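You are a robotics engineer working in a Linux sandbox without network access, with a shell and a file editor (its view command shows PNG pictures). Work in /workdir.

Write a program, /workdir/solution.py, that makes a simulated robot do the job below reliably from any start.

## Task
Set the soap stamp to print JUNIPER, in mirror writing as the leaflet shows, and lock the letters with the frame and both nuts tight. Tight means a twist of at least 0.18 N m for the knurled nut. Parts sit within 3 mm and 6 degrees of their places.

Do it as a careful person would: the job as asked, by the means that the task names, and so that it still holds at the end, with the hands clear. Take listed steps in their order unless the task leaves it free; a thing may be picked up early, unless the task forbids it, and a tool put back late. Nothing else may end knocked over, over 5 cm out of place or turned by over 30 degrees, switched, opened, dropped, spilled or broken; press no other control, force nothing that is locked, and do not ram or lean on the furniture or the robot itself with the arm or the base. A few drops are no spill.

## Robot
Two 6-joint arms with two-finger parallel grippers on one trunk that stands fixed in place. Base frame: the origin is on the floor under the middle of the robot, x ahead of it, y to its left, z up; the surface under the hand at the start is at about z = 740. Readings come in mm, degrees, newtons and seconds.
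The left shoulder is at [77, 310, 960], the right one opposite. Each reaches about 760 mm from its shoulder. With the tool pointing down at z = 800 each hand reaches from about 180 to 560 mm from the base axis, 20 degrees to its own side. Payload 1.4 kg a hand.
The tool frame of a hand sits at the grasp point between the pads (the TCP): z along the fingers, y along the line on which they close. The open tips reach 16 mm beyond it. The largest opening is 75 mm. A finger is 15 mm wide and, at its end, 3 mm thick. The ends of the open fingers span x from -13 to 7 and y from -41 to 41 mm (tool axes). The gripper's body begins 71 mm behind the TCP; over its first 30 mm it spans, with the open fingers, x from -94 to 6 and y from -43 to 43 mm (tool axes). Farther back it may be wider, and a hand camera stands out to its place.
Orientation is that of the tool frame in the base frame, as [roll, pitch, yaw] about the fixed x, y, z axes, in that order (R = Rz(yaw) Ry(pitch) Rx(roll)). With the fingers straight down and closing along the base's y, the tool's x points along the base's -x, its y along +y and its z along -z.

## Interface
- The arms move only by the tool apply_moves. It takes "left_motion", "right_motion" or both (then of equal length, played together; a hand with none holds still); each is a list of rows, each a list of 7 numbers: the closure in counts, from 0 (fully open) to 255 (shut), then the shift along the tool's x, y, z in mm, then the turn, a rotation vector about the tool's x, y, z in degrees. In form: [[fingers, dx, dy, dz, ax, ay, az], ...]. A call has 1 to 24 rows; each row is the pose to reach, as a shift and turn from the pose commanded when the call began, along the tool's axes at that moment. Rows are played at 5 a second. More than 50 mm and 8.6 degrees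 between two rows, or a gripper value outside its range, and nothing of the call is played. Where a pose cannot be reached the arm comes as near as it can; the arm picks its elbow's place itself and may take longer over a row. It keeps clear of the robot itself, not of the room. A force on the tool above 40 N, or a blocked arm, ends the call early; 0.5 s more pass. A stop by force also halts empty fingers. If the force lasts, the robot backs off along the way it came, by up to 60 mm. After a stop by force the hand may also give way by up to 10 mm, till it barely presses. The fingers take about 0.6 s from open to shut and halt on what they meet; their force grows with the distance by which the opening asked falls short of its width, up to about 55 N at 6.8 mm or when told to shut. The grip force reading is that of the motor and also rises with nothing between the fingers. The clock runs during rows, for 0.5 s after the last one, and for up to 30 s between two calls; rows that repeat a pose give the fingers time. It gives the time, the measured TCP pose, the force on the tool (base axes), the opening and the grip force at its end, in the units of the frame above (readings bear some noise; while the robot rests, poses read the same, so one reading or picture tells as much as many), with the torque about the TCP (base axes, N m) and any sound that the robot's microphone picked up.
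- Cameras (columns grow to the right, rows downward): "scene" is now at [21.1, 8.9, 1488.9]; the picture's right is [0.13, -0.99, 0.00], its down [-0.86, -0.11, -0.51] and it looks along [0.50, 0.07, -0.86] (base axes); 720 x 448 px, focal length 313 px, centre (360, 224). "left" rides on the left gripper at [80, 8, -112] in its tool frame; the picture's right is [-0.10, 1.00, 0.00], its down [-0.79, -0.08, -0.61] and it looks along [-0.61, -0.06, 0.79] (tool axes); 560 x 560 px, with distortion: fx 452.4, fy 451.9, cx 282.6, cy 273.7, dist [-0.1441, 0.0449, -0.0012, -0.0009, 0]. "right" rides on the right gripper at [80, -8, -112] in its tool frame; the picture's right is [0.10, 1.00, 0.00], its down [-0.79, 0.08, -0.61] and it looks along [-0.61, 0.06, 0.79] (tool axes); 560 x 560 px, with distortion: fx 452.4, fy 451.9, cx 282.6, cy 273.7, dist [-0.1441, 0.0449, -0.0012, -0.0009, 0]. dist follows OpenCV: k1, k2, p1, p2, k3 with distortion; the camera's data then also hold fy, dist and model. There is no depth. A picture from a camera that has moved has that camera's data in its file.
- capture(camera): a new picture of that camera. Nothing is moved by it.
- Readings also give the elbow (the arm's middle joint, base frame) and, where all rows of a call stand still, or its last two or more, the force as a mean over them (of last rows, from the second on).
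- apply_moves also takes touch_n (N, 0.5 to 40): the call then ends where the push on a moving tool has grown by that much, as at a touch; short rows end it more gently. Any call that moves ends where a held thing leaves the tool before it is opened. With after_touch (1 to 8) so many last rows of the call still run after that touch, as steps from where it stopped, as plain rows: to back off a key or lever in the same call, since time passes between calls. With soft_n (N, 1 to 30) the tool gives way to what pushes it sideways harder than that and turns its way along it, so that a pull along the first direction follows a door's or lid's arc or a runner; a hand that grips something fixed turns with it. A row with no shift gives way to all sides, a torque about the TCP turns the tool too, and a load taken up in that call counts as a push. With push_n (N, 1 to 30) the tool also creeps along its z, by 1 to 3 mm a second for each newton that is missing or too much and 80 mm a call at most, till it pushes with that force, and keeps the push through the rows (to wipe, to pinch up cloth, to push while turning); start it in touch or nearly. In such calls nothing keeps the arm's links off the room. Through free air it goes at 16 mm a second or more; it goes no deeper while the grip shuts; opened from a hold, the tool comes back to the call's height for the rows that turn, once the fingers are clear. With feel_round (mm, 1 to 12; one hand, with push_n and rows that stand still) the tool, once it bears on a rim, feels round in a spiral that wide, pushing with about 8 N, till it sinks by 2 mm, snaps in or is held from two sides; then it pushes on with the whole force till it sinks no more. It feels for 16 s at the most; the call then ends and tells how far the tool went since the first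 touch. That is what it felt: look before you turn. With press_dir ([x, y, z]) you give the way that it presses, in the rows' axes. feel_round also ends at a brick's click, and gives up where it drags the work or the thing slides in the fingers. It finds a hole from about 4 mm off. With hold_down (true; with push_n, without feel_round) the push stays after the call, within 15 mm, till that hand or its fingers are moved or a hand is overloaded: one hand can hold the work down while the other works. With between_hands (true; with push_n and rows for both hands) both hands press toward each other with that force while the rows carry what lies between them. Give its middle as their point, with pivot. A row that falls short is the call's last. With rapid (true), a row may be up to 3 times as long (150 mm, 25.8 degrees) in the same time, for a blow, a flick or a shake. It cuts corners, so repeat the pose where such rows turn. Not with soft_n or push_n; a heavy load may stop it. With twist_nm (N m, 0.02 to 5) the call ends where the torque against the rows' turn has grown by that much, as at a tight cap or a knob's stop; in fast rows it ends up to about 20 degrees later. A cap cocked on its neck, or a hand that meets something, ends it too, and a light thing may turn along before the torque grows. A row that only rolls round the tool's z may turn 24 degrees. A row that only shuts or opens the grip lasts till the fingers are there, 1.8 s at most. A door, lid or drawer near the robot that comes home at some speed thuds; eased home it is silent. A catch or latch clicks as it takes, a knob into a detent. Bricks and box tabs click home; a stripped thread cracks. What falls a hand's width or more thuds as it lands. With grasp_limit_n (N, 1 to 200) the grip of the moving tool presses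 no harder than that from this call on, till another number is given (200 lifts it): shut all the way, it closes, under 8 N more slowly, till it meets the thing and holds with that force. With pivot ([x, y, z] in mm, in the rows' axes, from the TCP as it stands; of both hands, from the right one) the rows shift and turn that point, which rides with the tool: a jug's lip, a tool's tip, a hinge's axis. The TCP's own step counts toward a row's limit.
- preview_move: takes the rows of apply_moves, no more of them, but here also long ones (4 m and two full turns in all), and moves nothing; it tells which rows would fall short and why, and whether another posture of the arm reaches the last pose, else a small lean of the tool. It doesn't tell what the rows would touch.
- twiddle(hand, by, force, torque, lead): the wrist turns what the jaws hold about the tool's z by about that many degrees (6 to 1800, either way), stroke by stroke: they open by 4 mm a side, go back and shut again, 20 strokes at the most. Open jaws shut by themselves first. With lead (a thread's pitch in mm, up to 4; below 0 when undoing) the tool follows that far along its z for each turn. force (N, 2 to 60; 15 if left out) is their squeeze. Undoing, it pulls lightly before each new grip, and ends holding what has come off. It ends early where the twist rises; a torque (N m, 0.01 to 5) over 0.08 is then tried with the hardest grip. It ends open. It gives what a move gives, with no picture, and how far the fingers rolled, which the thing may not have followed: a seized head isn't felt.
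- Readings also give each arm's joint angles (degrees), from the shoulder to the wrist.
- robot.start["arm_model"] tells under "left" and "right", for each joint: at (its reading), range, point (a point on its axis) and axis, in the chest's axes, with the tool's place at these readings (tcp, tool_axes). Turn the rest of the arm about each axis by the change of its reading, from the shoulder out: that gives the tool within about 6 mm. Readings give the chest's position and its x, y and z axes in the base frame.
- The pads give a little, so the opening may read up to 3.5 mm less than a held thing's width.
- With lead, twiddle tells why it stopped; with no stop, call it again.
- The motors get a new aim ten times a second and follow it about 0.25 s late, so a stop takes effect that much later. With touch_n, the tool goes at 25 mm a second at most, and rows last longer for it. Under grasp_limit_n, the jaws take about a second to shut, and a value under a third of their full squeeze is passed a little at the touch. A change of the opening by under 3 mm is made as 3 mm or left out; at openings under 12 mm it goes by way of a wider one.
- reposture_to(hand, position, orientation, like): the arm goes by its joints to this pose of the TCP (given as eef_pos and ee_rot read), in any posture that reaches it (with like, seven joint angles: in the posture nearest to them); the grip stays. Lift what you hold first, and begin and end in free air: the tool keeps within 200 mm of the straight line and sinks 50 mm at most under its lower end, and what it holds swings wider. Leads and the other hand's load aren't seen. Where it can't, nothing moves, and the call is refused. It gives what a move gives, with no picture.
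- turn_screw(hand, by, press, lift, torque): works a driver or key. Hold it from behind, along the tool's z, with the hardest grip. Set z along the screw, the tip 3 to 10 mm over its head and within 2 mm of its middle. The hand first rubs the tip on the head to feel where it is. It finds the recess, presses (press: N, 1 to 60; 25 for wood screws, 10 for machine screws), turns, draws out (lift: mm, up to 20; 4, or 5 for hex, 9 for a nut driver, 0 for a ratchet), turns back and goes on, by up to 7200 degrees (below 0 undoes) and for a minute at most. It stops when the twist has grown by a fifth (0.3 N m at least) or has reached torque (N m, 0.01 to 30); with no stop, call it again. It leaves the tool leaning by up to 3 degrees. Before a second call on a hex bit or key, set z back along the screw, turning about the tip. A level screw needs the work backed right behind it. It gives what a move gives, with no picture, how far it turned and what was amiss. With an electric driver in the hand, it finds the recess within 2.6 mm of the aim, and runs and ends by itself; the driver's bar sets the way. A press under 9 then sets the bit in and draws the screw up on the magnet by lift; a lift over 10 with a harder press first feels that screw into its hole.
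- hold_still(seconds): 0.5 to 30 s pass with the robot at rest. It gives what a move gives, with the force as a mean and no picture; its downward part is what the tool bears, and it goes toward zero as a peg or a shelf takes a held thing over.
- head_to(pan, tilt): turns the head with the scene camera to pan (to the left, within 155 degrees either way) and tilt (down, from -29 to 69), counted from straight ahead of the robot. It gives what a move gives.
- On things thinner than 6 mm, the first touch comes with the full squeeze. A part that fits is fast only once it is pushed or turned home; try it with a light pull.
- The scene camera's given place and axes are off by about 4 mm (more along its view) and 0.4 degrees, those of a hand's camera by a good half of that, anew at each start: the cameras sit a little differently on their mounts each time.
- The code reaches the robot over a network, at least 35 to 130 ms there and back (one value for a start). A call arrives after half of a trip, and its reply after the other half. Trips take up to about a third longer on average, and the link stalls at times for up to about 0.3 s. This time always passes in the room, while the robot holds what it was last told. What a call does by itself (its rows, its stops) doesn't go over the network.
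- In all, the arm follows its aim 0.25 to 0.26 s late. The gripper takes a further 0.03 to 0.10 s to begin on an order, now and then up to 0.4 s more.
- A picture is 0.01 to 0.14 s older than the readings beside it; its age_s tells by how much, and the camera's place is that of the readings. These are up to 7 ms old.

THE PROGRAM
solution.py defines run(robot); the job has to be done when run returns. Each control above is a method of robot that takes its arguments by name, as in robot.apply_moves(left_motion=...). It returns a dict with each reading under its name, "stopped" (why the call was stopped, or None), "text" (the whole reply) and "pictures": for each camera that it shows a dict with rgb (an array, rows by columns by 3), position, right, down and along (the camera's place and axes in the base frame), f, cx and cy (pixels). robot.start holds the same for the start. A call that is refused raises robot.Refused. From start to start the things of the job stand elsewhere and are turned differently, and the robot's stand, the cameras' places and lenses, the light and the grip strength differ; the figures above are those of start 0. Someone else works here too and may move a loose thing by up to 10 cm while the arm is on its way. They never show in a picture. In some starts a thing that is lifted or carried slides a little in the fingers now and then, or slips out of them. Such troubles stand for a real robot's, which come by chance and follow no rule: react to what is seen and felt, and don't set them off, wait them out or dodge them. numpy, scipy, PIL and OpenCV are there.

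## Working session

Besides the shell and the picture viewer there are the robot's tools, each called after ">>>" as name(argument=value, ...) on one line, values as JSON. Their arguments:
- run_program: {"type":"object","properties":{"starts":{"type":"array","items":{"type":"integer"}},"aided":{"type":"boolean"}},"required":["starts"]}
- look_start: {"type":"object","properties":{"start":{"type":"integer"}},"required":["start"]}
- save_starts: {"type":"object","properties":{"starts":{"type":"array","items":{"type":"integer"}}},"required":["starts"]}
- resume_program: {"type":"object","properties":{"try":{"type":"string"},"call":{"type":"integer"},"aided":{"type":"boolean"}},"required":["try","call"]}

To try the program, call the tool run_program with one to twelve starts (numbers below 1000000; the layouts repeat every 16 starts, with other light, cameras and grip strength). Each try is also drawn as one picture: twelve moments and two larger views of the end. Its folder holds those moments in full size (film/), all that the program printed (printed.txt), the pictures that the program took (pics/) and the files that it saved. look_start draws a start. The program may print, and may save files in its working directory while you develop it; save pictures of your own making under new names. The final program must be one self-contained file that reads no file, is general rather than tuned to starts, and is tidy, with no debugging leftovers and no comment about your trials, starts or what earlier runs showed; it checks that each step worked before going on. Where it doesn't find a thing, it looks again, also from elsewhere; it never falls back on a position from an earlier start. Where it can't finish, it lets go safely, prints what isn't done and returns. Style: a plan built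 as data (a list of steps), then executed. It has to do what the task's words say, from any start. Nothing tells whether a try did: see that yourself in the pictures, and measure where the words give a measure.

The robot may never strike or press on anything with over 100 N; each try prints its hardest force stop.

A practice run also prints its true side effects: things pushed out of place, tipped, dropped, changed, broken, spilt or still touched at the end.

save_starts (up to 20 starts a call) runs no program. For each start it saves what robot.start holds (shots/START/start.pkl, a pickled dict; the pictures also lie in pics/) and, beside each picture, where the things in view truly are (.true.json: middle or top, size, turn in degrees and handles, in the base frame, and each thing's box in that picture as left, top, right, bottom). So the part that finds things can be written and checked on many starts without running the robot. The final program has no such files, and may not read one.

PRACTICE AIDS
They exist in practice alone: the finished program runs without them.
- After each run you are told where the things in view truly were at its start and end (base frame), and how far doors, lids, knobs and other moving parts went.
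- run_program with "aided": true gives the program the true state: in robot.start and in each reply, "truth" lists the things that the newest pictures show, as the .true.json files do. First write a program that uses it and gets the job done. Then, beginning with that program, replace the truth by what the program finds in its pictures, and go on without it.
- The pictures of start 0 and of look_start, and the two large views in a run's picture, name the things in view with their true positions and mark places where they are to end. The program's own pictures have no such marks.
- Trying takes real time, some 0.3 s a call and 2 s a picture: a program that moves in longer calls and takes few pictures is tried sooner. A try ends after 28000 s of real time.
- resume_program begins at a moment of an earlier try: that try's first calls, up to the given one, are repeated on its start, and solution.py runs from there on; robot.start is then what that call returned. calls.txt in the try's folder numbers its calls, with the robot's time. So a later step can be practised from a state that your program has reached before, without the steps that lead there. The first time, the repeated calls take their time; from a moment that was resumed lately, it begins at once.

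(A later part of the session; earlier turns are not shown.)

```bash
cd /workdir && cat src/75_lookout.py src/80_job.py
```

```text
# ----------------------------------------------------------------------------------------------------- looking

WORK_AREA = grid(np.arange(-260, 261, 20), np.arange(-100, 141, 20), [15])


class Lookout:
    """Moves the cameras about and keeps the world up to date."""

    def __init__(self, robot):
        self.robot, self.world = robot, World()
        self.calibration, self.planner = self.world.calibration, Planner(self.world)
        self.arms = {side: Arm(robot, side, self.calibration) for side in SIDES}
        self.shots = []

    def go(self, arm, q):
        """Takes one arm to these joint angles, with the other one out of the way."""
        for other in self.arms.values():
            if other is not arm:
                self.park(other)
        arm.follow(self.planner.way(arm, q))

    def park(self, arm):
        if abs(arm.q - PARKED).max() > 5:
            arm.follow(self.planner.way(arm, PARKED))

    def overview(self):
        """Finds the board, the holder and the frame with the head's camera."""
        world, calibration = self.world, self.calibration
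        for arm in self.arms.values():
            arm.reposture(PARKED) if arm.tool[2, 3] > 900 else self.park(arm)
        for head in [None, (0, 62), (20, 56), (-15, 56), (10, 68)]:
            if head:
                self.robot.head_to(pan=head[0], tilt=head[1])
            view = View(self.robot.capture(camera='scene')['pictures']['scene'])
            stated = view.pose
            for shape, colour in [(BOARD, 'wood'), (HOLDER, 'red')]:
                match = world.find_large(view, shape, colour, TABLE_Z)
                if match is None:
                    break
                with world.riding_along():
                    calibration.set_landmark(shape, match.pose)
                    calibration.see_landmark(view, view.free, 'scene', stated, shape)
            else:
                world.find_frame(view)
                return
        raise Setback('the board and the holder are not in sight')

    def place_picture(self, picture, side, q, width):
        """The view in a hand's picture, placed by the board and the holder in it."""
        view, calibration = View(picture), self.calibration
        if width > FULL_WIDTH - 1:
            calibration.see_fingers(view, side, FULL_WIDTH)
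        view.pose = calibration.camera_pose(side, q)
        hide_gripper(view, calibration.arm_pose(side, q), width)
        free = self.world.unhidden(view, self.world.things)
        with self.world.riding_along():
            view.landmarks = {shape: calibration.see_landmark(view, free, side, q, shape) for shape in (BOARD, HOLDER)}
        return view

    def look(self, arm):
        shot = self.robot.capture(camera=arm.side)['pictures'][arm.side], arm.side, arm.q, arm.width
        self.shots = self.shots[-11:] + [shot]
        view = self.place_picture(*shot)
        arm.update_load()
        return view

    def look_at(self, points, weights, distance, sides=SIDES, liking=None):
        """Looks from a new angle at as many of the points as can be; `liking` rates the camera's places."""
        targets = points[self.planner.chance.choice(len(points), min(12, len(points)), False, weights / sum(weights))]
        options = []
        for side in sides:
            tools, q = self.planner.viewpoints(side, targets, distance)
            cameras = tools @ CAMERA_MOUNT[side]
            x, y, depth = np.moveaxis(act(inv(cameras), points), -1, 0)
            shown = (abs(x) < np.where(y < -.13 * depth, .55, .18) * depth) & (abs(y / depth + .15) < .4) & (depth < 430)
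            novelty = np.min([norm(q - shot[2], axis=1) for shot in self.shots if shot[1] == side]
                             + [np.full(len(q), 60)], 0)
            gain = shown @ weights * novelty / (600 + abs(q - self.arms[side].q).sum(1) + 150 * strain(q))
            gain = gain * (liking(origin(cameras)) if liking else 1)
            options += [(gain[k], side, q[k]) for k in np.argsort(-gain)[:1]]
        if not options:
            raise Setback('there is no point of view within reach')
        _, side, q = max(options, key=lambda option: option[0])
        self.go(self.arms[side], q)
        self.arms[side].set_fingers(FULL_WIDTH)
        return self.look(self.arms[side])

    def survey(self):
        """Shows each hand the board from several sides, which tells its errors, and notes what lies about."""
        self.overview()
        weights = np.where((abs(WORK_AREA[:, :2] - (0, 30)) < (200, 110)).all(1), 1, .5)
        for side in SIDES:
            weights = weights ** .3
            for _ in range(4):
                self.calibration.doubt(.05)
                points = act(self.world.board, WORK_AREA)
                view = self.look_at(points, weights, 310, [side], lambda cameras: cameras[:, 2] - TABLE_Z)
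                weights = weights * np.where(view.shows(points), .4, 1)
        for last in (False, True):
            self.calibration.doubt(0 if last else .05)
            for shot in self.shots[-8:]:
                self.calibration.travelled(shot[1], np.full(6, 90))
                view = self.place_picture(*shot)
                if last:
                    self.world.notice(view)
        for side in SIDES:
            self.calibration.travelled(side, np.full(6, 90))

    def search(self, find, name):
        """Looks about till `find` gives a thing."""
        weights = np.ones(len(WORK_AREA))
        for distance in [310, 310, 280, 280, 250, 250, 220, 220, 220, 220]:
            if find():
                break
            points = act(self.world.board, WORK_AREA)
            view = self.look_at(points, weights, distance)
            self.world.notice(view)
            weights = weights * np.where(view.shows(points), .15, 1)
        if not find():
            raise Setback(f'{name} is not in sight')
        return find()

    def identified(self, char):
        """The block with this letter, looked at till it is sure which one it is and which way it faces."""
        for _ in range(10):
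            thing, doubtful = self.search(lambda: self.world.block(char), f'letter {char}')
            if doubtful is None:
                break

            def shows_faces(cameras):
                toward = unit(act(inv(doubtful.pose), cameras) - LETTER.middle)
                return (.1 + np.minimum(abs(toward[:, 1]), .7) + np.clip(toward[:, 2], 0, .7)) ** 3

            self.world.notice(self.look_at(doubtful.centre[None], np.ones(1), 205, liking=shows_faces))
        return thing
# ---------------------------------------------------------------------------------------------------- handling

def above(tool, height):
    """The tool's pose when it is drawn up by that much within the plane of its pads."""
    return shift(*height * unit((0, 0, 1) - tool[:3, 1] * tool[2, 1])) @ tool


class Handler(Lookout):
    """Picks things up, turns them over and sets them down."""

    def __init__(self, robot):
        super().__init__(robot)
        self.whim = 0.0

    def pick(self, thing, move):
        arm, world, planned = self.arms[move.side], self.world, thing.pose
        height = max(22, TABLE_Z + 42 - act(planned @ move.grasp, PINCH)[2])
        self.go(arm, arm.angles(above(planned @ move.grasp, height + 20)))
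        arm.set_fingers(move.width + FINGER_ROOM)
        arm.glide(above(planned @ move.grasp, height), 5)
        if thing not in world.notice(self.look(arm)) or not alike(thing.shape, thing.pose, planned, 12, 12):
            return None
        grasp = thing.pose @ move.grasp
        if np.isinf(self.planner.crowding(thing, grasp[None], move.width, .2)[0]):
            return None
        arm.follow(arm.line([arm.tool, above(grasp, height - 5), grasp], 2.5))
        arm.set_fingers(0)
        if not move.width - 4 < arm.width < move.width + 1.5:
            self.release(arm, move.width)
            return None
        arm.load, arm.held, thing.base = thing, clamped(thing.shape, inv(arm.tool) @ thing.pose), BOARD
        arm.glide(shift(z=height + 5) @ arm.tool, 6)
        return arm

    def release(self, arm, width, height=25):
        arm.set_fingers(width + FINGER_ROOM)
        arm.load = None
        arm.glide(above(arm.tool, height), 5)

    def look_at_load(self, arm):
        """Finds how the held thing now sits in the fingers."""
        view = self.look(arm)
        match = sight_in_hand(view, arm.load.shape, arm.tool, arm.held)
        if match.edges < .4:
            raise Setback('the held thing cannot be made out')
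        arm.held = inv(arm.tool) @ match.pose
        arm.update_load()
        return view

    def bring_over(self, arm, goal, height):
        self.go(arm, arm.angles(shift(z=height) @ goal @ inv(arm.held)))
        return self.look_at_load(arm)

    def set_down(self, arm, wanted):
        thing = arm.load
        if thing.shape is FRAME:
            rests = twins(FRAME, self.world.board @ RAILS)
            rest = rests[self.planner.placing_costs(arm, rests).argmin()]
            self.bring_over(arm, rest, 35)
        else:
            self.world.notice(self.bring_over(arm, self.planner.resting_pose(arm, wanted), 35), thing)
            rest = self.planner.resting_pose(arm, wanted)
            if not alike(thing.shape, shift(z=35) @ rest, thing.pose, 15, 25):
                self.bring_over(arm, rest, 35)
        arm.carry(shift(z=30) @ rest, 4)
        arm.carry(shift(z=-.7) @ rest, 3)
        self.release(arm, arm.width)
        thing.pose, thing.score = settled(thing.shape, rest), 0
        self.world.notice(self.look(arm))

    def fetch(self, find, goals, height):
        """Takes the thing that `find` gives, regrasping as needed, to that height over one of the goals.

        The goals are poses in the holder's frame. Gives the arm and the index of the goal that it can reach.
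        """
        for _ in range(12):
            thing = find()
            move = self.planner.first_move(thing, self.world.holder @ goals, self.whim)
            arm = self.pick(thing, move)
            if arm is None:
                self.whim += .3
            elif move.stopover is not None:
                self.set_down(arm, move.stopover)
            else:
                costs = self.planner.placing_costs(arm, self.world.holder @ goals)
                if np.isinf(costs.min()):
                    costs = self.planner.placing_costs(arm, shift(z=height) @ self.world.holder @ goals)
                choice = costs.argmin()
                if np.isfinite(costs[choice]):
                    view = self.bring_over(arm, self.world.holder @ goals[choice], height)
                    if np.isfinite(self.planner.placing_costs(arm, self.world.holder @ goals[[choice]])[0]):
                        return arm, choice, view
                self.set_down(arm, self.world.holder @ goals[choice])
        raise Setback('no grasp took hold as it should')


# --------------------------------------------------------------------------------------------------------- job

LETTER_WIDTH, ENTRY_ROLL = 12.0, 9.0


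def letter_entry(index, lean, gap, inset, height, roll):
    """A letter's pose in the holder's frame: `gap` from the row so far, and leaning toward one long wall of the pocket.

    The low edge of its foot is `inset` from that wall and `height` over the floor.
    """
    return (shift(POCKET_HALF[0] - (index + .5) * LETTER_WIDTH - gap, lean * (inset - POCKET_HALF[1]),
                  POCKET_FLOOR + height) @ turn('x', lean * roll) @ shift(y=lean * 12))


class Job(Handler):
    """The steps of the job."""

    def on_holder(self, thing):
        return inv(self.world.holder) @ thing.pose

    def along_holder(self, *vector):
        return self.world.holder[:3, :3] @ vector

    def set_letter(self, index):
        leans = (1, -1)
        goals = np.array([letter_entry(index, lean, .5, .5, 0, ENTRY_ROLL * .7) for lean in leans])
        arm, choice, view = self.fetch(lambda: self.identified(WORD[index]), goals, 36)
        letter, lean = arm.load, leans[choice]
        for _ in range(6):
            if self.slip_in(arm, index, lean):
                break
            arm.glide(shift(z=28) @ arm.tool, 4)
            self.look_at_load(arm)
        else:
            raise Setback('the letter does not go into the pocket')
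        self.release(arm, arm.width)
        letter.base = HOLDER
        view = self.look(arm)
        letter.pose = self.world.sight(view, view.free, LETTER, letter.centre, 3).pose

    def slip_in(self, arm, index, lean):
        """Dips one edge of the foot into the pocket, stands the letter up along that wall and closes up the row."""
        def at(*place):
            return self.world.holder @ letter_entry(index, lean, *place)

        def foot_heights():
            return act(self.on_holder(arm.load), grid([0], [-12, 12], [0]))[:, 2] - POCKET_FLOOR

        gap = 4.5 if index < len(WORD) - 1 else .8
        arm.follow(arm.line([arm.tool] + [at(5, 3, z, ENTRY_ROLL) @ inv(arm.held) for z in (28, 9)], 3))
        self.look_at_load(arm)
        arm.follow(arm.line([arm.tool] + [at(gap, 3, z, ENTRY_ROLL) @ inv(arm.held) for z in (7, -1.5)], 1.5))
        if foot_heights().min() > 3.5:
            return False
        arm.press(self.along_holder(0, -2 * lean, -1.5))
        arm.carry(at(gap, .3, 0, 1), 2, self.along_holder(0, -lean, -2.5))
        arm.press(self.along_holder(2.2, 0, -.8), rows=4)
        arm.press((0, 0, -2))
        arm.press(rows=1)
        self.look_at_load(arm)
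        return foot_heights().max() < 2.8

    def put_on_frame(self):
        goals = twins(FRAME, shift(z=FRAME_SEAT + 2))
        arm, choice, _ = self.fetch(lambda: self.search(lambda: self.world.all(FRAME), 'the frame')[0], goals, 42)
        frame = arm.load

        def at(height):
            return self.world.holder @ shift(z=height - FRAME_SEAT - 2) @ goals[choice]

        def height():
            return act(self.on_holder(frame), grid([-STUD_X, STUD_X], [0], [0]))[:, 2].max()

        for _ in range(10):
            arm.carry(at(STUD_TOP + 7), 2.5)
            self.look_at_load(arm)
            arm.carry(at(STUD_TOP - 4), 1.5)
            self.look_at_load(arm)
            if height() < STUD_TOP - 1.5:
                arm.carry(at(FRAME_SEAT + 9), 1.5)
                if height() < FRAME_SEAT + 13:
                    arm.carry(at(FRAME_SEAT - 2), 1.5)
                    self.look_at_load(arm)
                    if height() < FRAME_SEAT + 4:
                        break
        else:
            raise Setback('the frame does not go over the studs and the letters')
        self.release(arm, arm.width, 35)
        frame.base, frame.pose = HOLDER, at(FRAME_SEAT)
        self.look(arm)

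    def start_nut(self, end):
        goals = twins(NUT, shift(end * STUD_X, 0, STUD_TOP - 7))
        arm, choice, _ = self.fetch(lambda: self.search(lambda: self.world.loose(NUT), 'a nut')[0], goals, 30)
        nut = arm.load

        def at(height):
            return self.world.holder @ shift(z=height + 7) @ goals[choice]

        for _ in range(6):
            arm.carry(at(6), 2.5)
            self.look_at_load(arm)
            arm.carry(at(-3), 1.5)
            if self.on_holder(nut)[2, 3] > STUD_TOP - 2:
                down = (-arm.tool[2, :3]).tolist()
                arm.send(np.zeros((5, 6)), push_n=6, feel_round=5, press_dir=down)
            else:
                arm.press((0, 0, -4))
            self.look_at_load(arm)
            x, y, z = origin(self.on_holder(nut))
            if z < STUD_TOP - 4 and math.hypot(x - end * STUD_X, y) < 3:
                break
            arm.glide(shift(z=12) @ arm.tool)
        else:
            raise Setback('the nut does not find the stud')
        arm.press()
        self.release(arm, arm.width)
        nut.base, nut.pose = HOLDER, at(z - STUD_TOP)
        return nut
```

```bash
cd /workdir && cat src/30_vision.py src/40_calibration.py
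```

```text
# ------------------------------------------------------------------------------------------------------ vision

def ramp(x, low, high):
    return np.clip((x - low) / (high - low), 0, 1)


def blur(image, sigma):
    return cv2.GaussianBlur(image, (0, 0), sigma)


def sample(image, pixels):
    flat = pixels.reshape(-1, pixels.shape[-2] if pixels.ndim > 2 else 1, 2).astype(np.float32)
    values = cv2.remap(image, flat, None, cv2.INTER_LINEAR) if flat.size else np.zeros(0)
    return values.reshape(pixels.shape[:-1] + image.shape[2:])


class View:
    """An undistorted picture with its edge and colour maps. `free` is zero where the robot or the border is."""

    def __init__(self, picture):
        height, width = picture['rgb'].shape[:2]
        pad = 20
        self.focal, self.centre = picture['f'], np.array([picture['cx'], picture['cy']]) + pad
        lens = np.array([[self.focal, 0, picture['cx']], [0, picture.get('fy', self.focal), picture['cy']], [0, 0, 1]])
        ideal = np.array([[self.focal, 0, self.centre[0]], [0, self.focal, self.centre[1]], [0, 0, 1]])
        u, v = cv2.initUndistortRectifyMap(lens, np.array(picture.get('dist', np.zeros(5))), None, ideal,
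                                           (width + 2 * pad, height + 2 * pad), cv2.CV_32FC1)
        self.rgb = cv2.remap(picture['rgb'], u, v, cv2.INTER_CUBIC, borderMode=cv2.BORDER_REPLICATE)
        self.free = ((u > 2) & (u < width - 3) & (v > 2) & (v < height - 3)).astype(np.uint8)
        axes = Rotation.from_matrix(np.transpose([picture['right'], picture['down'], picture['along']]))
        self.pose = pose(axes.as_matrix(), picture['position'])

        rgb = blur(self.rgb.astype(np.float32), .7)
        some = rgb[:440:3, ::3].reshape(-1, 3)
        pale = np.vstack([some[(some.min(1) > .6 * some.max(1)) & (some.max(1) < 250)], (128, 128, 128)])
        white = np.median(pale[pale[:, 1] >= np.median(pale[:, 1])], 0)
        r, g, b = cv2.split(rgb * (white[1] / white).astype(np.float32))
        warm = ramp((r - b) / (r + 20), .2, .35)
        hue = ((g - b) / np.maximum(r - b, 1))[warm == 1]
        wood_hue = min(.58, np.percentile(np.r_[hue[hue > .35], .53], 30) + .02)
        yellow = g - wood_hue * r - (1 - wood_hue) * b
        brass, red = ramp(yellow / (abs(r - b) + 40), .025, .075), ramp(np.minimum(-yellow, r - b) / (r + 20), .04, .08)
        around = cv2.morphologyEx(r, cv2.MORPH_CLOSE, np.ones((15, 15), np.uint8))
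        self.colours = {'brass': brass * ramp((r - b) / (r + 20), .1, .22), 'red': red, 'wood': warm, 'bare': 1 - warm,
                        'blue': ramp((b - np.maximum(r, g)) / (b + 20), .07, .15),
                        'grey': 1 - ramp(abs(r - b) / (np.maximum(r, b) + 20), .15, .3),
                        'ink': ramp((around - r) / (around + 10), .15, .5)}
        light = (r + 2 * g + b) / 4
        self.colours.update(plain=1 - self.colours['ink'], warmth=(r - b) / (r + 20))
        channels, level = cv2.merge([light, 2.2 * yellow, .4 * (r - b)]), blur(light, 5)[..., None] + 40
        self.gx = cv2.Sobel(channels, -1, 1, 0, scale=1 / 8) / level
        self.gy = cv2.Sobel(channels, -1, 0, 1, scale=1 / 8) / level
        xx, yy, xy = (np.einsum('ijk,ijk->ij', p, q) for p, q in [(self.gx,) * 2, (self.gy,) * 2, (self.gx, self.gy)])
        self.grain = [(xx - yy) / (xx + yy + .04 ** 2), 2 * xy / (xx + yy + .04 ** 2)]

    def pixels(self, points):
        """Pixels of points given in the camera's frame."""
        return points[..., :2] / np.maximum(points[..., 2:], 20) * self.focal + self.centre

    def project(self, points):
        return self.pixels(act(inv(self.pose), points))

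    def on_level(self, pixel, z):
        ray = self.pose[:3, :3] @ np.r_[(pixel - self.centre) / self.focal, 1]
        return origin(self.pose) + ray * (z - self.pose[2, 3]) / min(ray[2], -1e-3)

    def shows(self, points):
        return sample(self.free, self.project(points)) > 0

    def covered(self, free, points, grow=2):
        """The mask `free` without the hull of the points."""
        hull = cv2.convexHull(self.project(points).clip(-2000, 3000).round().astype(np.int32))
        free = cv2.fillConvexPoly(free.copy(), hull, 0)
        return cv2.polylines(free, [hull], True, 0, 2 * grow)

    def pieces(self, points, extents):
        """Pixel, unit normal and apparent length in mm of edge pieces given in the camera's frame."""
        pixels = self.pixels(points)
        along = (self.pixels(points + .01 * extents) - pixels) * 100
        return pixels, unit(along)[:, ::-1] * (-1, 1), norm(along, axis=1) * points[:, 2] / self.focal

    def edge_offsets(self, free, pixels, normals, width, patches=()):
        """For each model point: how far along its normal the picture's edge lies, and how sure that is.

        A patch is a map and the camera-frame corners of a convex body within which the map is high. Where there are
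        patches, only their borders count from afar, as they cannot be taken for other edges.
        """
        steps = np.arange(-round(max(3, 2.5 * width)), round(max(3, 2.5 * width)) + 1.)
        lines = pixels[:, None] + steps[:, None] * normals[:, None]
        band = [lines + aside * normals[:, None, ::-1] * (1, -1) for aside in (-2, 0, 2)]
        slope = sum(sample(self.gx, at) * normals[:, None, :1] + sample(self.gy, at) * normals[:, None, 1:] for at in band)
        strength = sharp = norm(slope, axis=2) / 3 * (not patches or width < 2)
        for image, corners in patches:
            sides = ConvexHull(self.pixels(corners), qhull_options='QJ').equations
            beyond = pixels @ sides[:, :2].T + sides[:, 2]
            outward, gap = (sides[beyond.argmax(1), :2] * normals).sum(1)[:, None], abs(beyond.max(1))[:, None]
            fall = np.maximum(1e-9, -outward * np.gradient(sum(sample(image, at) for at in band), axis=1) / 3)
            strength = np.where((gap < .7) & (abs(outward) > .95), sharp * ramp(fall, 0, .01) if width < 2 else .4 * fall,
                                strength * (gap > 3 * outward ** 8))
        strength *= sample(free, lines)
        a, b, c = strength[:, :-2], strength[:, 1:-1], strength[:, 2:]
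        peak = (b > a) & (b >= c) & (a > 0) & (c > 0)
        offsets = steps[1:-1] + .5 * (a - c) / np.minimum(a - 2 * b + c, -1e-9) * peak
        weights = peak * b * b / (b * b + .025 ** 2) * np.exp(-offsets ** 2 / 2 / width ** 2)
        if width < 2 or patches:
            weights = weights * (weights == weights.max(1, keepdims=True))
        total = weights.sum(1)
        return (weights * offsets).sum(1) / (total + 1e-9), np.minimum(total, 1)

    def patches(self, shape, seen):
        return [(self.colours[colour], act(seen, corners)) for colour, corners in shape.patches]


def grain_votes(view, which, pixels, normals, weights):
    """Votes that count for a pose where the picture's lines run across these normals."""
    return [(view.grain[0], which, pixels, weights * (normals[:, 0] ** 2 - normals[:, 1] ** 2), 0),
            (view.grain[1], which, pixels, weights * 2 * normals[:, 0] * normals[:, 1], 0)]


def paint_votes(view, shape, seen):
    """For each paint its votes: a map, pose indices, pixels, weights, and the map's value that counts for nothing."""
    votes = {}
    for paint, spots in shape.paints.items():
        facing = unit(origin(inv(seen)) - shape.middle) @ spots[:, 3:].T / 4
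        which, index = np.nonzero(facing > .05)
        points, weights = act(seen, spots[:, :3])[which, index], facing[which, index]
        if paint == 'ribs':
            votes[paint] = grain_votes(view, which, *view.pieces(points, seen[which, :3, 2])[:2], weights)
        else:
            neutral = {'ink': .25, 'grey': .7, 'plain': .85, 'brass': .4}.get(paint, .5)
            votes[paint] = [(view.colours[paint], which, view.pixels(points), weights, neutral)]
    return votes


def search(view, free, shape, seen, reach, keep=1, anchor=None):
    """Slides each camera-frame pose of a stack across the picture by up to `reach` mm; gives the best few."""
    middle = act(seen[0], shape.middle if anchor is None else anchor)
    scale = view.focal / max(middle[2], 100)
    cell = max(1, round(scale * .7))
    steps = math.ceil(reach * scale / cell)
    pieces, which = shape.outline(origin(inv(seen)))
    turned = np.einsum('nij,nkj->kni', seen[which, :3, :3], pieces.reshape(-1, 2, 3))
    pixels, normals, lengths = view.pieces(turned[0] + origin(seen)[which], turned[1])
    layers = sum(paint_votes(view, shape, seen).values(), grain_votes(view, which, pixels, normals, lengths))
    layers.append((np.zeros_like(view.grain[0]), which, pixels, lengths, .2))
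    size = np.array(free.shape[::-1])
    low = np.clip(pixels.min(0) - (steps + 8) * cell, 0, size - cell).astype(int)
    count = np.maximum(1, (np.minimum(pixels.max(0) + (steps + 8) * cell, size).astype(int) - low) // cell)
    part = np.s_[low[1]:low[1] + count[1] * cell, low[0]:low[0] + count[0] * cell]
    span = 2 * steps + 1
    scores = np.zeros((len(seen), span * span), np.float32)
    for image, rows, pixels, weights, neutral in layers:
        small = cv2.resize((image[part] - neutral) * free[part], tuple(count), interpolation=cv2.INTER_AREA)
        windows = sliding_window_view(np.pad(blur(small, .7), 2 * steps), (span, span))
        cells = np.floor((pixels + .5 - low) / cell).astype(int) + steps
        inside = ((cells >= 0) & (cells < count + 2 * steps)).all(1)
        used, columns = np.unique(cells[inside] @ (1, windows.shape[1]), return_inverse=True)
        votes = sparse.coo_matrix((weights[inside], (rows[inside], columns)), (len(seen), len(used)), np.float32)
        scores += votes @ windows[np.divmod(used, windows.shape[1])].reshape(len(used), span * span)
    moves = grid(range(-steps, steps + 1), range(-steps, steps + 1))[:, ::-1] * cell
    scores -= (norm(moves, axis=1) / (steps * cell)) ** 2
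    return [shift(*moves[scores[index].argmax()] / scale) @ seen[index] for index in np.argsort(-scores.max(1))[:keep]]


def fit(view, free, shape, place, mean, spread, widths, hint=None):
    """Refines the numbers x, known as mean and covariance, so that the shape at place(x) lies on the picture's edges.

    place(x) is a camera-frame pose; `hint` is such a pose to start from.
    """
    x = mean.copy()
    first = place(x)
    back = inv(first)
    chain = np.zeros((6, len(x)))
    for k, step in enumerate(np.eye(len(x)) * 1e-3):
        change = (back @ place(x + step) - np.eye(4)) * 1e3
        chain[:, k] = np.r_[origin(change), np.degrees([change[2, 1], change[0, 2], change[1, 0]])]
    gain = spread
    for turn_number, width in enumerate(([0, 0] if hint is not None else []) + list(widths)):
        seen = place(x)
        if turn_number % 3 == 0:
            pieces = shape.outline(origin(inv(seen))[None])[0]
        points = act(seen, pieces[:, :3])
        pixels, normals, lengths = view.pieces(points, pieces[:, 3:] @ seen[:3, :3].T)
        if width:
            offsets, weights = view.edge_offsets(free, pixels, normals, width, view.patches(shape, seen))
        else:
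            wanted = view.pixels(act(hint, pieces[:, :3]))
            offsets, weights = ((wanted - pixels) * normals).sum(1), sample(free, wanted) * .3
        weights = weights * (points[:, 2] > 40) * np.minimum(1, lengths / 2) / max(1, width) ** 2 * .5
        depth = np.maximum(points[:, 2:], 40)
        slope = np.c_[normals, -(normals * points[:, :2] / depth).sum(1)] * view.focal / depth @ seen[:3, :3]
        J = np.c_[slope, np.radians(np.cross(pieces[:, :3], slope))] @ chain
        information = J.T @ (J * weights[:, None])
        gain = np.linalg.solve(np.eye(len(x)) + spread @ information, spread)
        x = mean + gain @ (J.T @ (weights * offsets) + information @ (x - mean))
    return x, (gain + gain.T) / 2


@dataclass
class Match:
    """How well a shape at a pose agrees with a picture."""
    pose: np.ndarray
    score: float
    edges: float
    shown: float
    colours: dict


def judge(view, free, shape, T):
    seen = inv(view.pose) @ T
    pieces = shape.outline(origin(inv(seen))[None])[0]
    pixels, normals, lengths = view.pieces(act(seen, pieces[:, :3]), pieces[:, 3:] @ seen[:3, :3].T)
    apart, scale = pixels[:, None] - pixels, view.focal / max(100, seen[2, 3])
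    across = (apart * normals).sum(2)
    overlap = np.exp(-(across / 1.6) ** 2 - ((apart ** 2).sum(2) - across ** 2) / (shape.spacing * scale) ** 2)
    lengths = abs(lengths)
    lengths /= np.maximum(1, (overlap * (normals @ normals.T) ** 4) @ lengths / (math.sqrt(math.pi) * shape.spacing))
    shown = sample(free, pixels) * lengths
    cosine, sine = (sample(image, pixels) for image in view.grain)
    aligned = (cosine * (normals[:, 0] ** 2 - normals[:, 1] ** 2) + sine * 2 * normals[:, 0] * normals[:, 1])
    support = view.edge_offsets(free, pixels, normals, 1.2)[1] * ramp(aligned / (np.hypot(cosine, sine) + 1e-6), 0, .8)
    score, colours = shown @ (support - .15), {}
    for paint, layers in paint_votes(view, shape, seen[None]).items():
        for image, _, at, weights, neutral in layers:
            weights, values = weights * sample(free, at), sample(image, at)
            score += weights @ (values - neutral)
            colours[paint] = weights @ values / (weights.sum() + 1e-6)
    return Match(T, score, shown @ support / (shown.sum() + 1e-6), shown.sum() / (lengths.sum() + 1e-6), colours)


def refine(view, free, shape, T, spreads, axes=np.eye(4)):
    """Fits one part near T; `spreads` tell how far it may shift along and turn about the given axes."""
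    pivot = pose(axes[:3, :3], act(T, shape.middle))
    to_camera, rest = inv(view.pose) @ pivot, inv(pivot) @ T
    x, _ = fit(view, free, shape, lambda x: to_camera @ twist(x) @ rest, np.zeros(6), np.diag(np.square(spreads)),
               [2.5, 2, 1.8, 1.5, 1.2, 1, 1])
    return judge(view, free, shape, pivot @ twist(x) @ rest)


def read_letter(view, free, T):
    """Evidence for each letter of the alphabet: for the block as posed (column 0) and turned round (column 1)."""
    seen = inv(view.pose) @ T
    corners = view.pixels(act(seen, grid([-5, 5], [-9, 9], [8, 25])))
    low, high = np.floor(corners.min(0)).astype(int) - 4, np.ceil(corners.max(0)).astype(int) + 5
    evidence = np.zeros((len(ALPHABET), 2))
    if (low < 0).any() or (high >= free.shape[::-1]).any():
        return evidence
    part, size = np.s_[low[1]:high[1], low[0]:high[0]], (high - low)[::-1]
    hull = cv2.convexHull((corners - low).round().astype(np.int32))
    region = cv2.fillConvexPoly(np.zeros(size, np.uint8), hull, 1) * free[part] > 0
    if region.sum() < 100:
        return evidence
    at = np.argwhere(region)[:, ::-1] + low + grid(*[np.linspace(-1.5, 1.5, 5)] * 2)[:, None]
    found = sample(view.colours['ink'], at)
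    found -= found.mean(1, keepdims=True)
    scale = view.focal / seen[2, 3]
    for column, facing in enumerate([seen, seen @ turn('z', 180)]):
        eye = origin(inv(facing))[None]
        for row, points in enumerate(INK):
            dots = (view.pixels(act(facing, points[~BLANK_LETTER.hides(points[None], eye)[0]])) - low + .5) * 2
            drawn = np.zeros(size * 2, np.float32)
            drawn[tuple(dots.astype(int).T[::-1])] = 1
            drawn = cv2.morphologyEx(drawn, cv2.MORPH_CLOSE, np.ones((3, 3), np.uint8))
            drawn = blur(cv2.resize(drawn, None, fx=.5, fy=.5, interpolation=cv2.INTER_AREA), .8)[region]
            agreement = found @ unit(drawn - drawn.mean()) / np.sqrt((found ** 2).sum(1) + 3 * scale ** 2)
            evidence[row, column] = -np.log(1 - max(0, agreement.max()) ** 2)
    return evidence * min(1, (found[12] ** 2).sum() / 60)
# ------------------------------------------------------------------------------------------------- calibration

def fingertips(width):
    """The outline of both fingers as the hand camera sees it, in the tool's frame."""
    shape = Shape(1.5, 10)
    for s in (-1, 1):
        for a, b in itertools.pairwise(FINGER_OUTLINE):
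            shape.line(*[(x, s * (width / 2 + y), z) for x, y, z in (a, b)])
    return shape


class Calibration:
    """A Kalman filter over the errors of both arms and all cameras, and the places of the board and the holder."""

    JOINTS, BASE, LEAN, SAG, STRETCH, MOUNT, PLAY = (slice(*ends) for ends in
                                                     itertools.pairwise([0, 6, 9, 11, 12, 14, 20, 26]))
    ARM_SPREAD = np.array([1.4, 1.4, 1.4, 1.7, 1.4, 2.2, 5, 5, 4, .4, .4, .1, 1, 1,
                           1.5, 1.5, 3, .2, .2, .2, .06, .05, .05, .08, .06, .06])
    PARTS = {'left': np.arange(26), 'right': np.arange(26, 52), 'scene': np.arange(52, 58),
             BOARD: np.arange(58, 61), HOLDER: np.arange(61, 64)}

    def __init__(self):
        self.mean = np.zeros(64)
        self.prior = np.diag(np.square(np.r_[self.ARM_SPREAD, self.ARM_SPREAD, 3, 3, 6, .3, .3, .3, 3, 3, .5, 3, 3, 1]))
        self.spread = self.prior.copy()
        for side in SIDES:
            self.mean[self.PARTS[side][self.LEAN][1]] = -.4

    def arm_pose(self, side, q, errors=None):
        """Where the tool truly is at these joint readings."""
        e = self.mean[self.PARTS[side]] if errors is None else errors
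        q = q + e[self.JOINTS] + e[self.PLAY]
        q[3] += (.9 + e[self.SAG][0]) * math.sin(math.radians(q[1] + q[2] + q[3]))
        base = about(shoulder(side), twist(np.r_[e[self.BASE], e[self.LEAN], 0]))
        return base @ tool_pose(side, q, e[self.STRETCH])

    def rough_angles(self, side, T):
        e = self.mean[self.PARTS[side]]
        base = about(shoulder(side), twist(np.r_[e[self.BASE], e[self.LEAN], 0]))
        return joint_angles(side, inv(base) @ T) - e[self.JOINTS]

    def angles(self, side, T):
        """The joint readings at which the tool truly is at T."""
        q = self.rough_angles(side, T)
        for _ in range(3):
            q = q + joint_angles(side, T) - joint_angles(side, self.arm_pose(side, q))
        return q

    def mount(self, side, errors):
        return CAMERA_MOUNT[side] @ twist(errors[self.MOUNT])

    def camera_pose(self, camera, stated, errors=None):
        e = self.mean[self.PARTS[camera]] if errors is None else errors
        if camera == 'scene':
            return stated @ twist(e)
        return self.arm_pose(camera, stated, e) @ self.mount(camera, e)

    def landmark(self, shape, values=None):
        x, y, yaw = self.mean[self.PARTS[shape]] if values is None else values
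        return shift(x, y, TABLE_Z) @ turn('z', yaw)

    def set_landmark(self, shape, T):
        self.mean[self.PARTS[shape]] = T[0, 3], T[1, 3], math.degrees(math.atan2(T[1, 0], T[0, 0]))
        self.loosen(shape, 10, 5)

    def loosen(self, shape, mm, degrees):
        index = self.PARTS[shape]
        self.spread[index, index] += np.square([mm, mm, degrees])

    def doubt(self, share):
        """Gives back a share of the first uncertainty, so that an early misfit can be outweighed."""
        self.spread += share * self.prior

    def travelled(self, side, angles):
        """The play in a joint is known only near the angle at which it was last seen."""
        index, kept = self.PARTS[side][self.PLAY], np.ones(len(self.mean))
        kept[index] = np.exp(-abs(angles) / 15 - .1)
        self.mean *= kept
        self.spread *= np.outer(kept, kept)
        self.spread[index, index] += (1 - kept[index] ** 2) * self.ARM_SPREAD[self.PLAY] ** 2

    def accept(self, index, mean, spread):
        before = self.spread[np.ix_(index, index)]
        gain = self.spread[:, index] @ inv(before)
        self.mean = self.mean + gain @ (mean - self.mean[index])
        self.spread = self.spread - gain @ (before - spread) @ gain.T

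    def see_fingers(self, view, side, width):
        index, shape = self.PARTS[side], fingertips(width)

        def place(x):
            return inv(self.mount(side, x))

        seen = place(self.mean[index])
        depths = np.outer(np.arange(-8, 9, 1), unit(act(seen, shape.middle)))
        hint = search(view, view.free, shape, pose(place=depths) @ seen, 8)[0]
        x, spread = fit(view, view.free, shape, place, self.mean[index], self.spread[np.ix_(index, index)],
                        [2, 1.5, 1, 1], hint)
        match = judge(view, view.free, shape, view.pose @ place(x))
        if match.edges > .55:
            self.accept(index, x, spread)
        return match

    def see_landmark(self, view, free, camera, stated, shape):
        """Corrects the estimate by the board's or the holder's edges, if they are where they can be."""
        index = np.r_[self.PARTS[camera], self.PARTS[shape]]
        mean, spread = self.mean[index], self.spread[np.ix_(index, index)]

        def place(x):
            return inv(self.camera_pose(camera, stated, x[:-3])) @ self.landmark(shape, x[-3:])

        seen = place(mean)
        match = judge(view, free, shape, view.pose @ seen)
        if match.shown < .06:
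            return match
        wide = 2 * spread + np.diag(np.r_[np.zeros(len(mean) - 3), 1, 1, .1])
        draws = np.random.default_rng(0).multivariate_normal(mean, wide, 60, check_valid='ignore')
        guesses = np.array([seen] + [place(x) for x in draws])
        anchor = shape.edges[sample(free, view.pixels(act(seen, shape.edges[:, :3]))) > 0, :3].mean(0)
        ray, strays = unit(act(seen, anchor)), act(guesses, anchor) - act(seen, anchor)
        strays -= np.outer(strays @ ray, ray)
        reach = min(45, 2 + norm(strays, axis=1).max())
        results = []
        for hint in search(view, free, shape, pose(place=-strays) @ guesses, reach, 1 + int(reach / 8), anchor):
            x, _ = fit(view, free, shape, place, mean, wide, [6, 6, 4, 4, 3, 2, 1.5], hint)
            x, known = fit(view, free, shape, place, mean, spread, [1.9, 1.5, 1.2, 1], place(x))
            results.append((judge(view, free, shape, view.pose @ place(x)), x, known))
        match, x, known = max(results, key=lambda result: result[0].score)
        if match.edges > (.6 if shape is BOARD else .45) and match.score > 40:
            self.accept(index, x, known)
            view.pose = self.camera_pose(camera, stated)
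        return match
```

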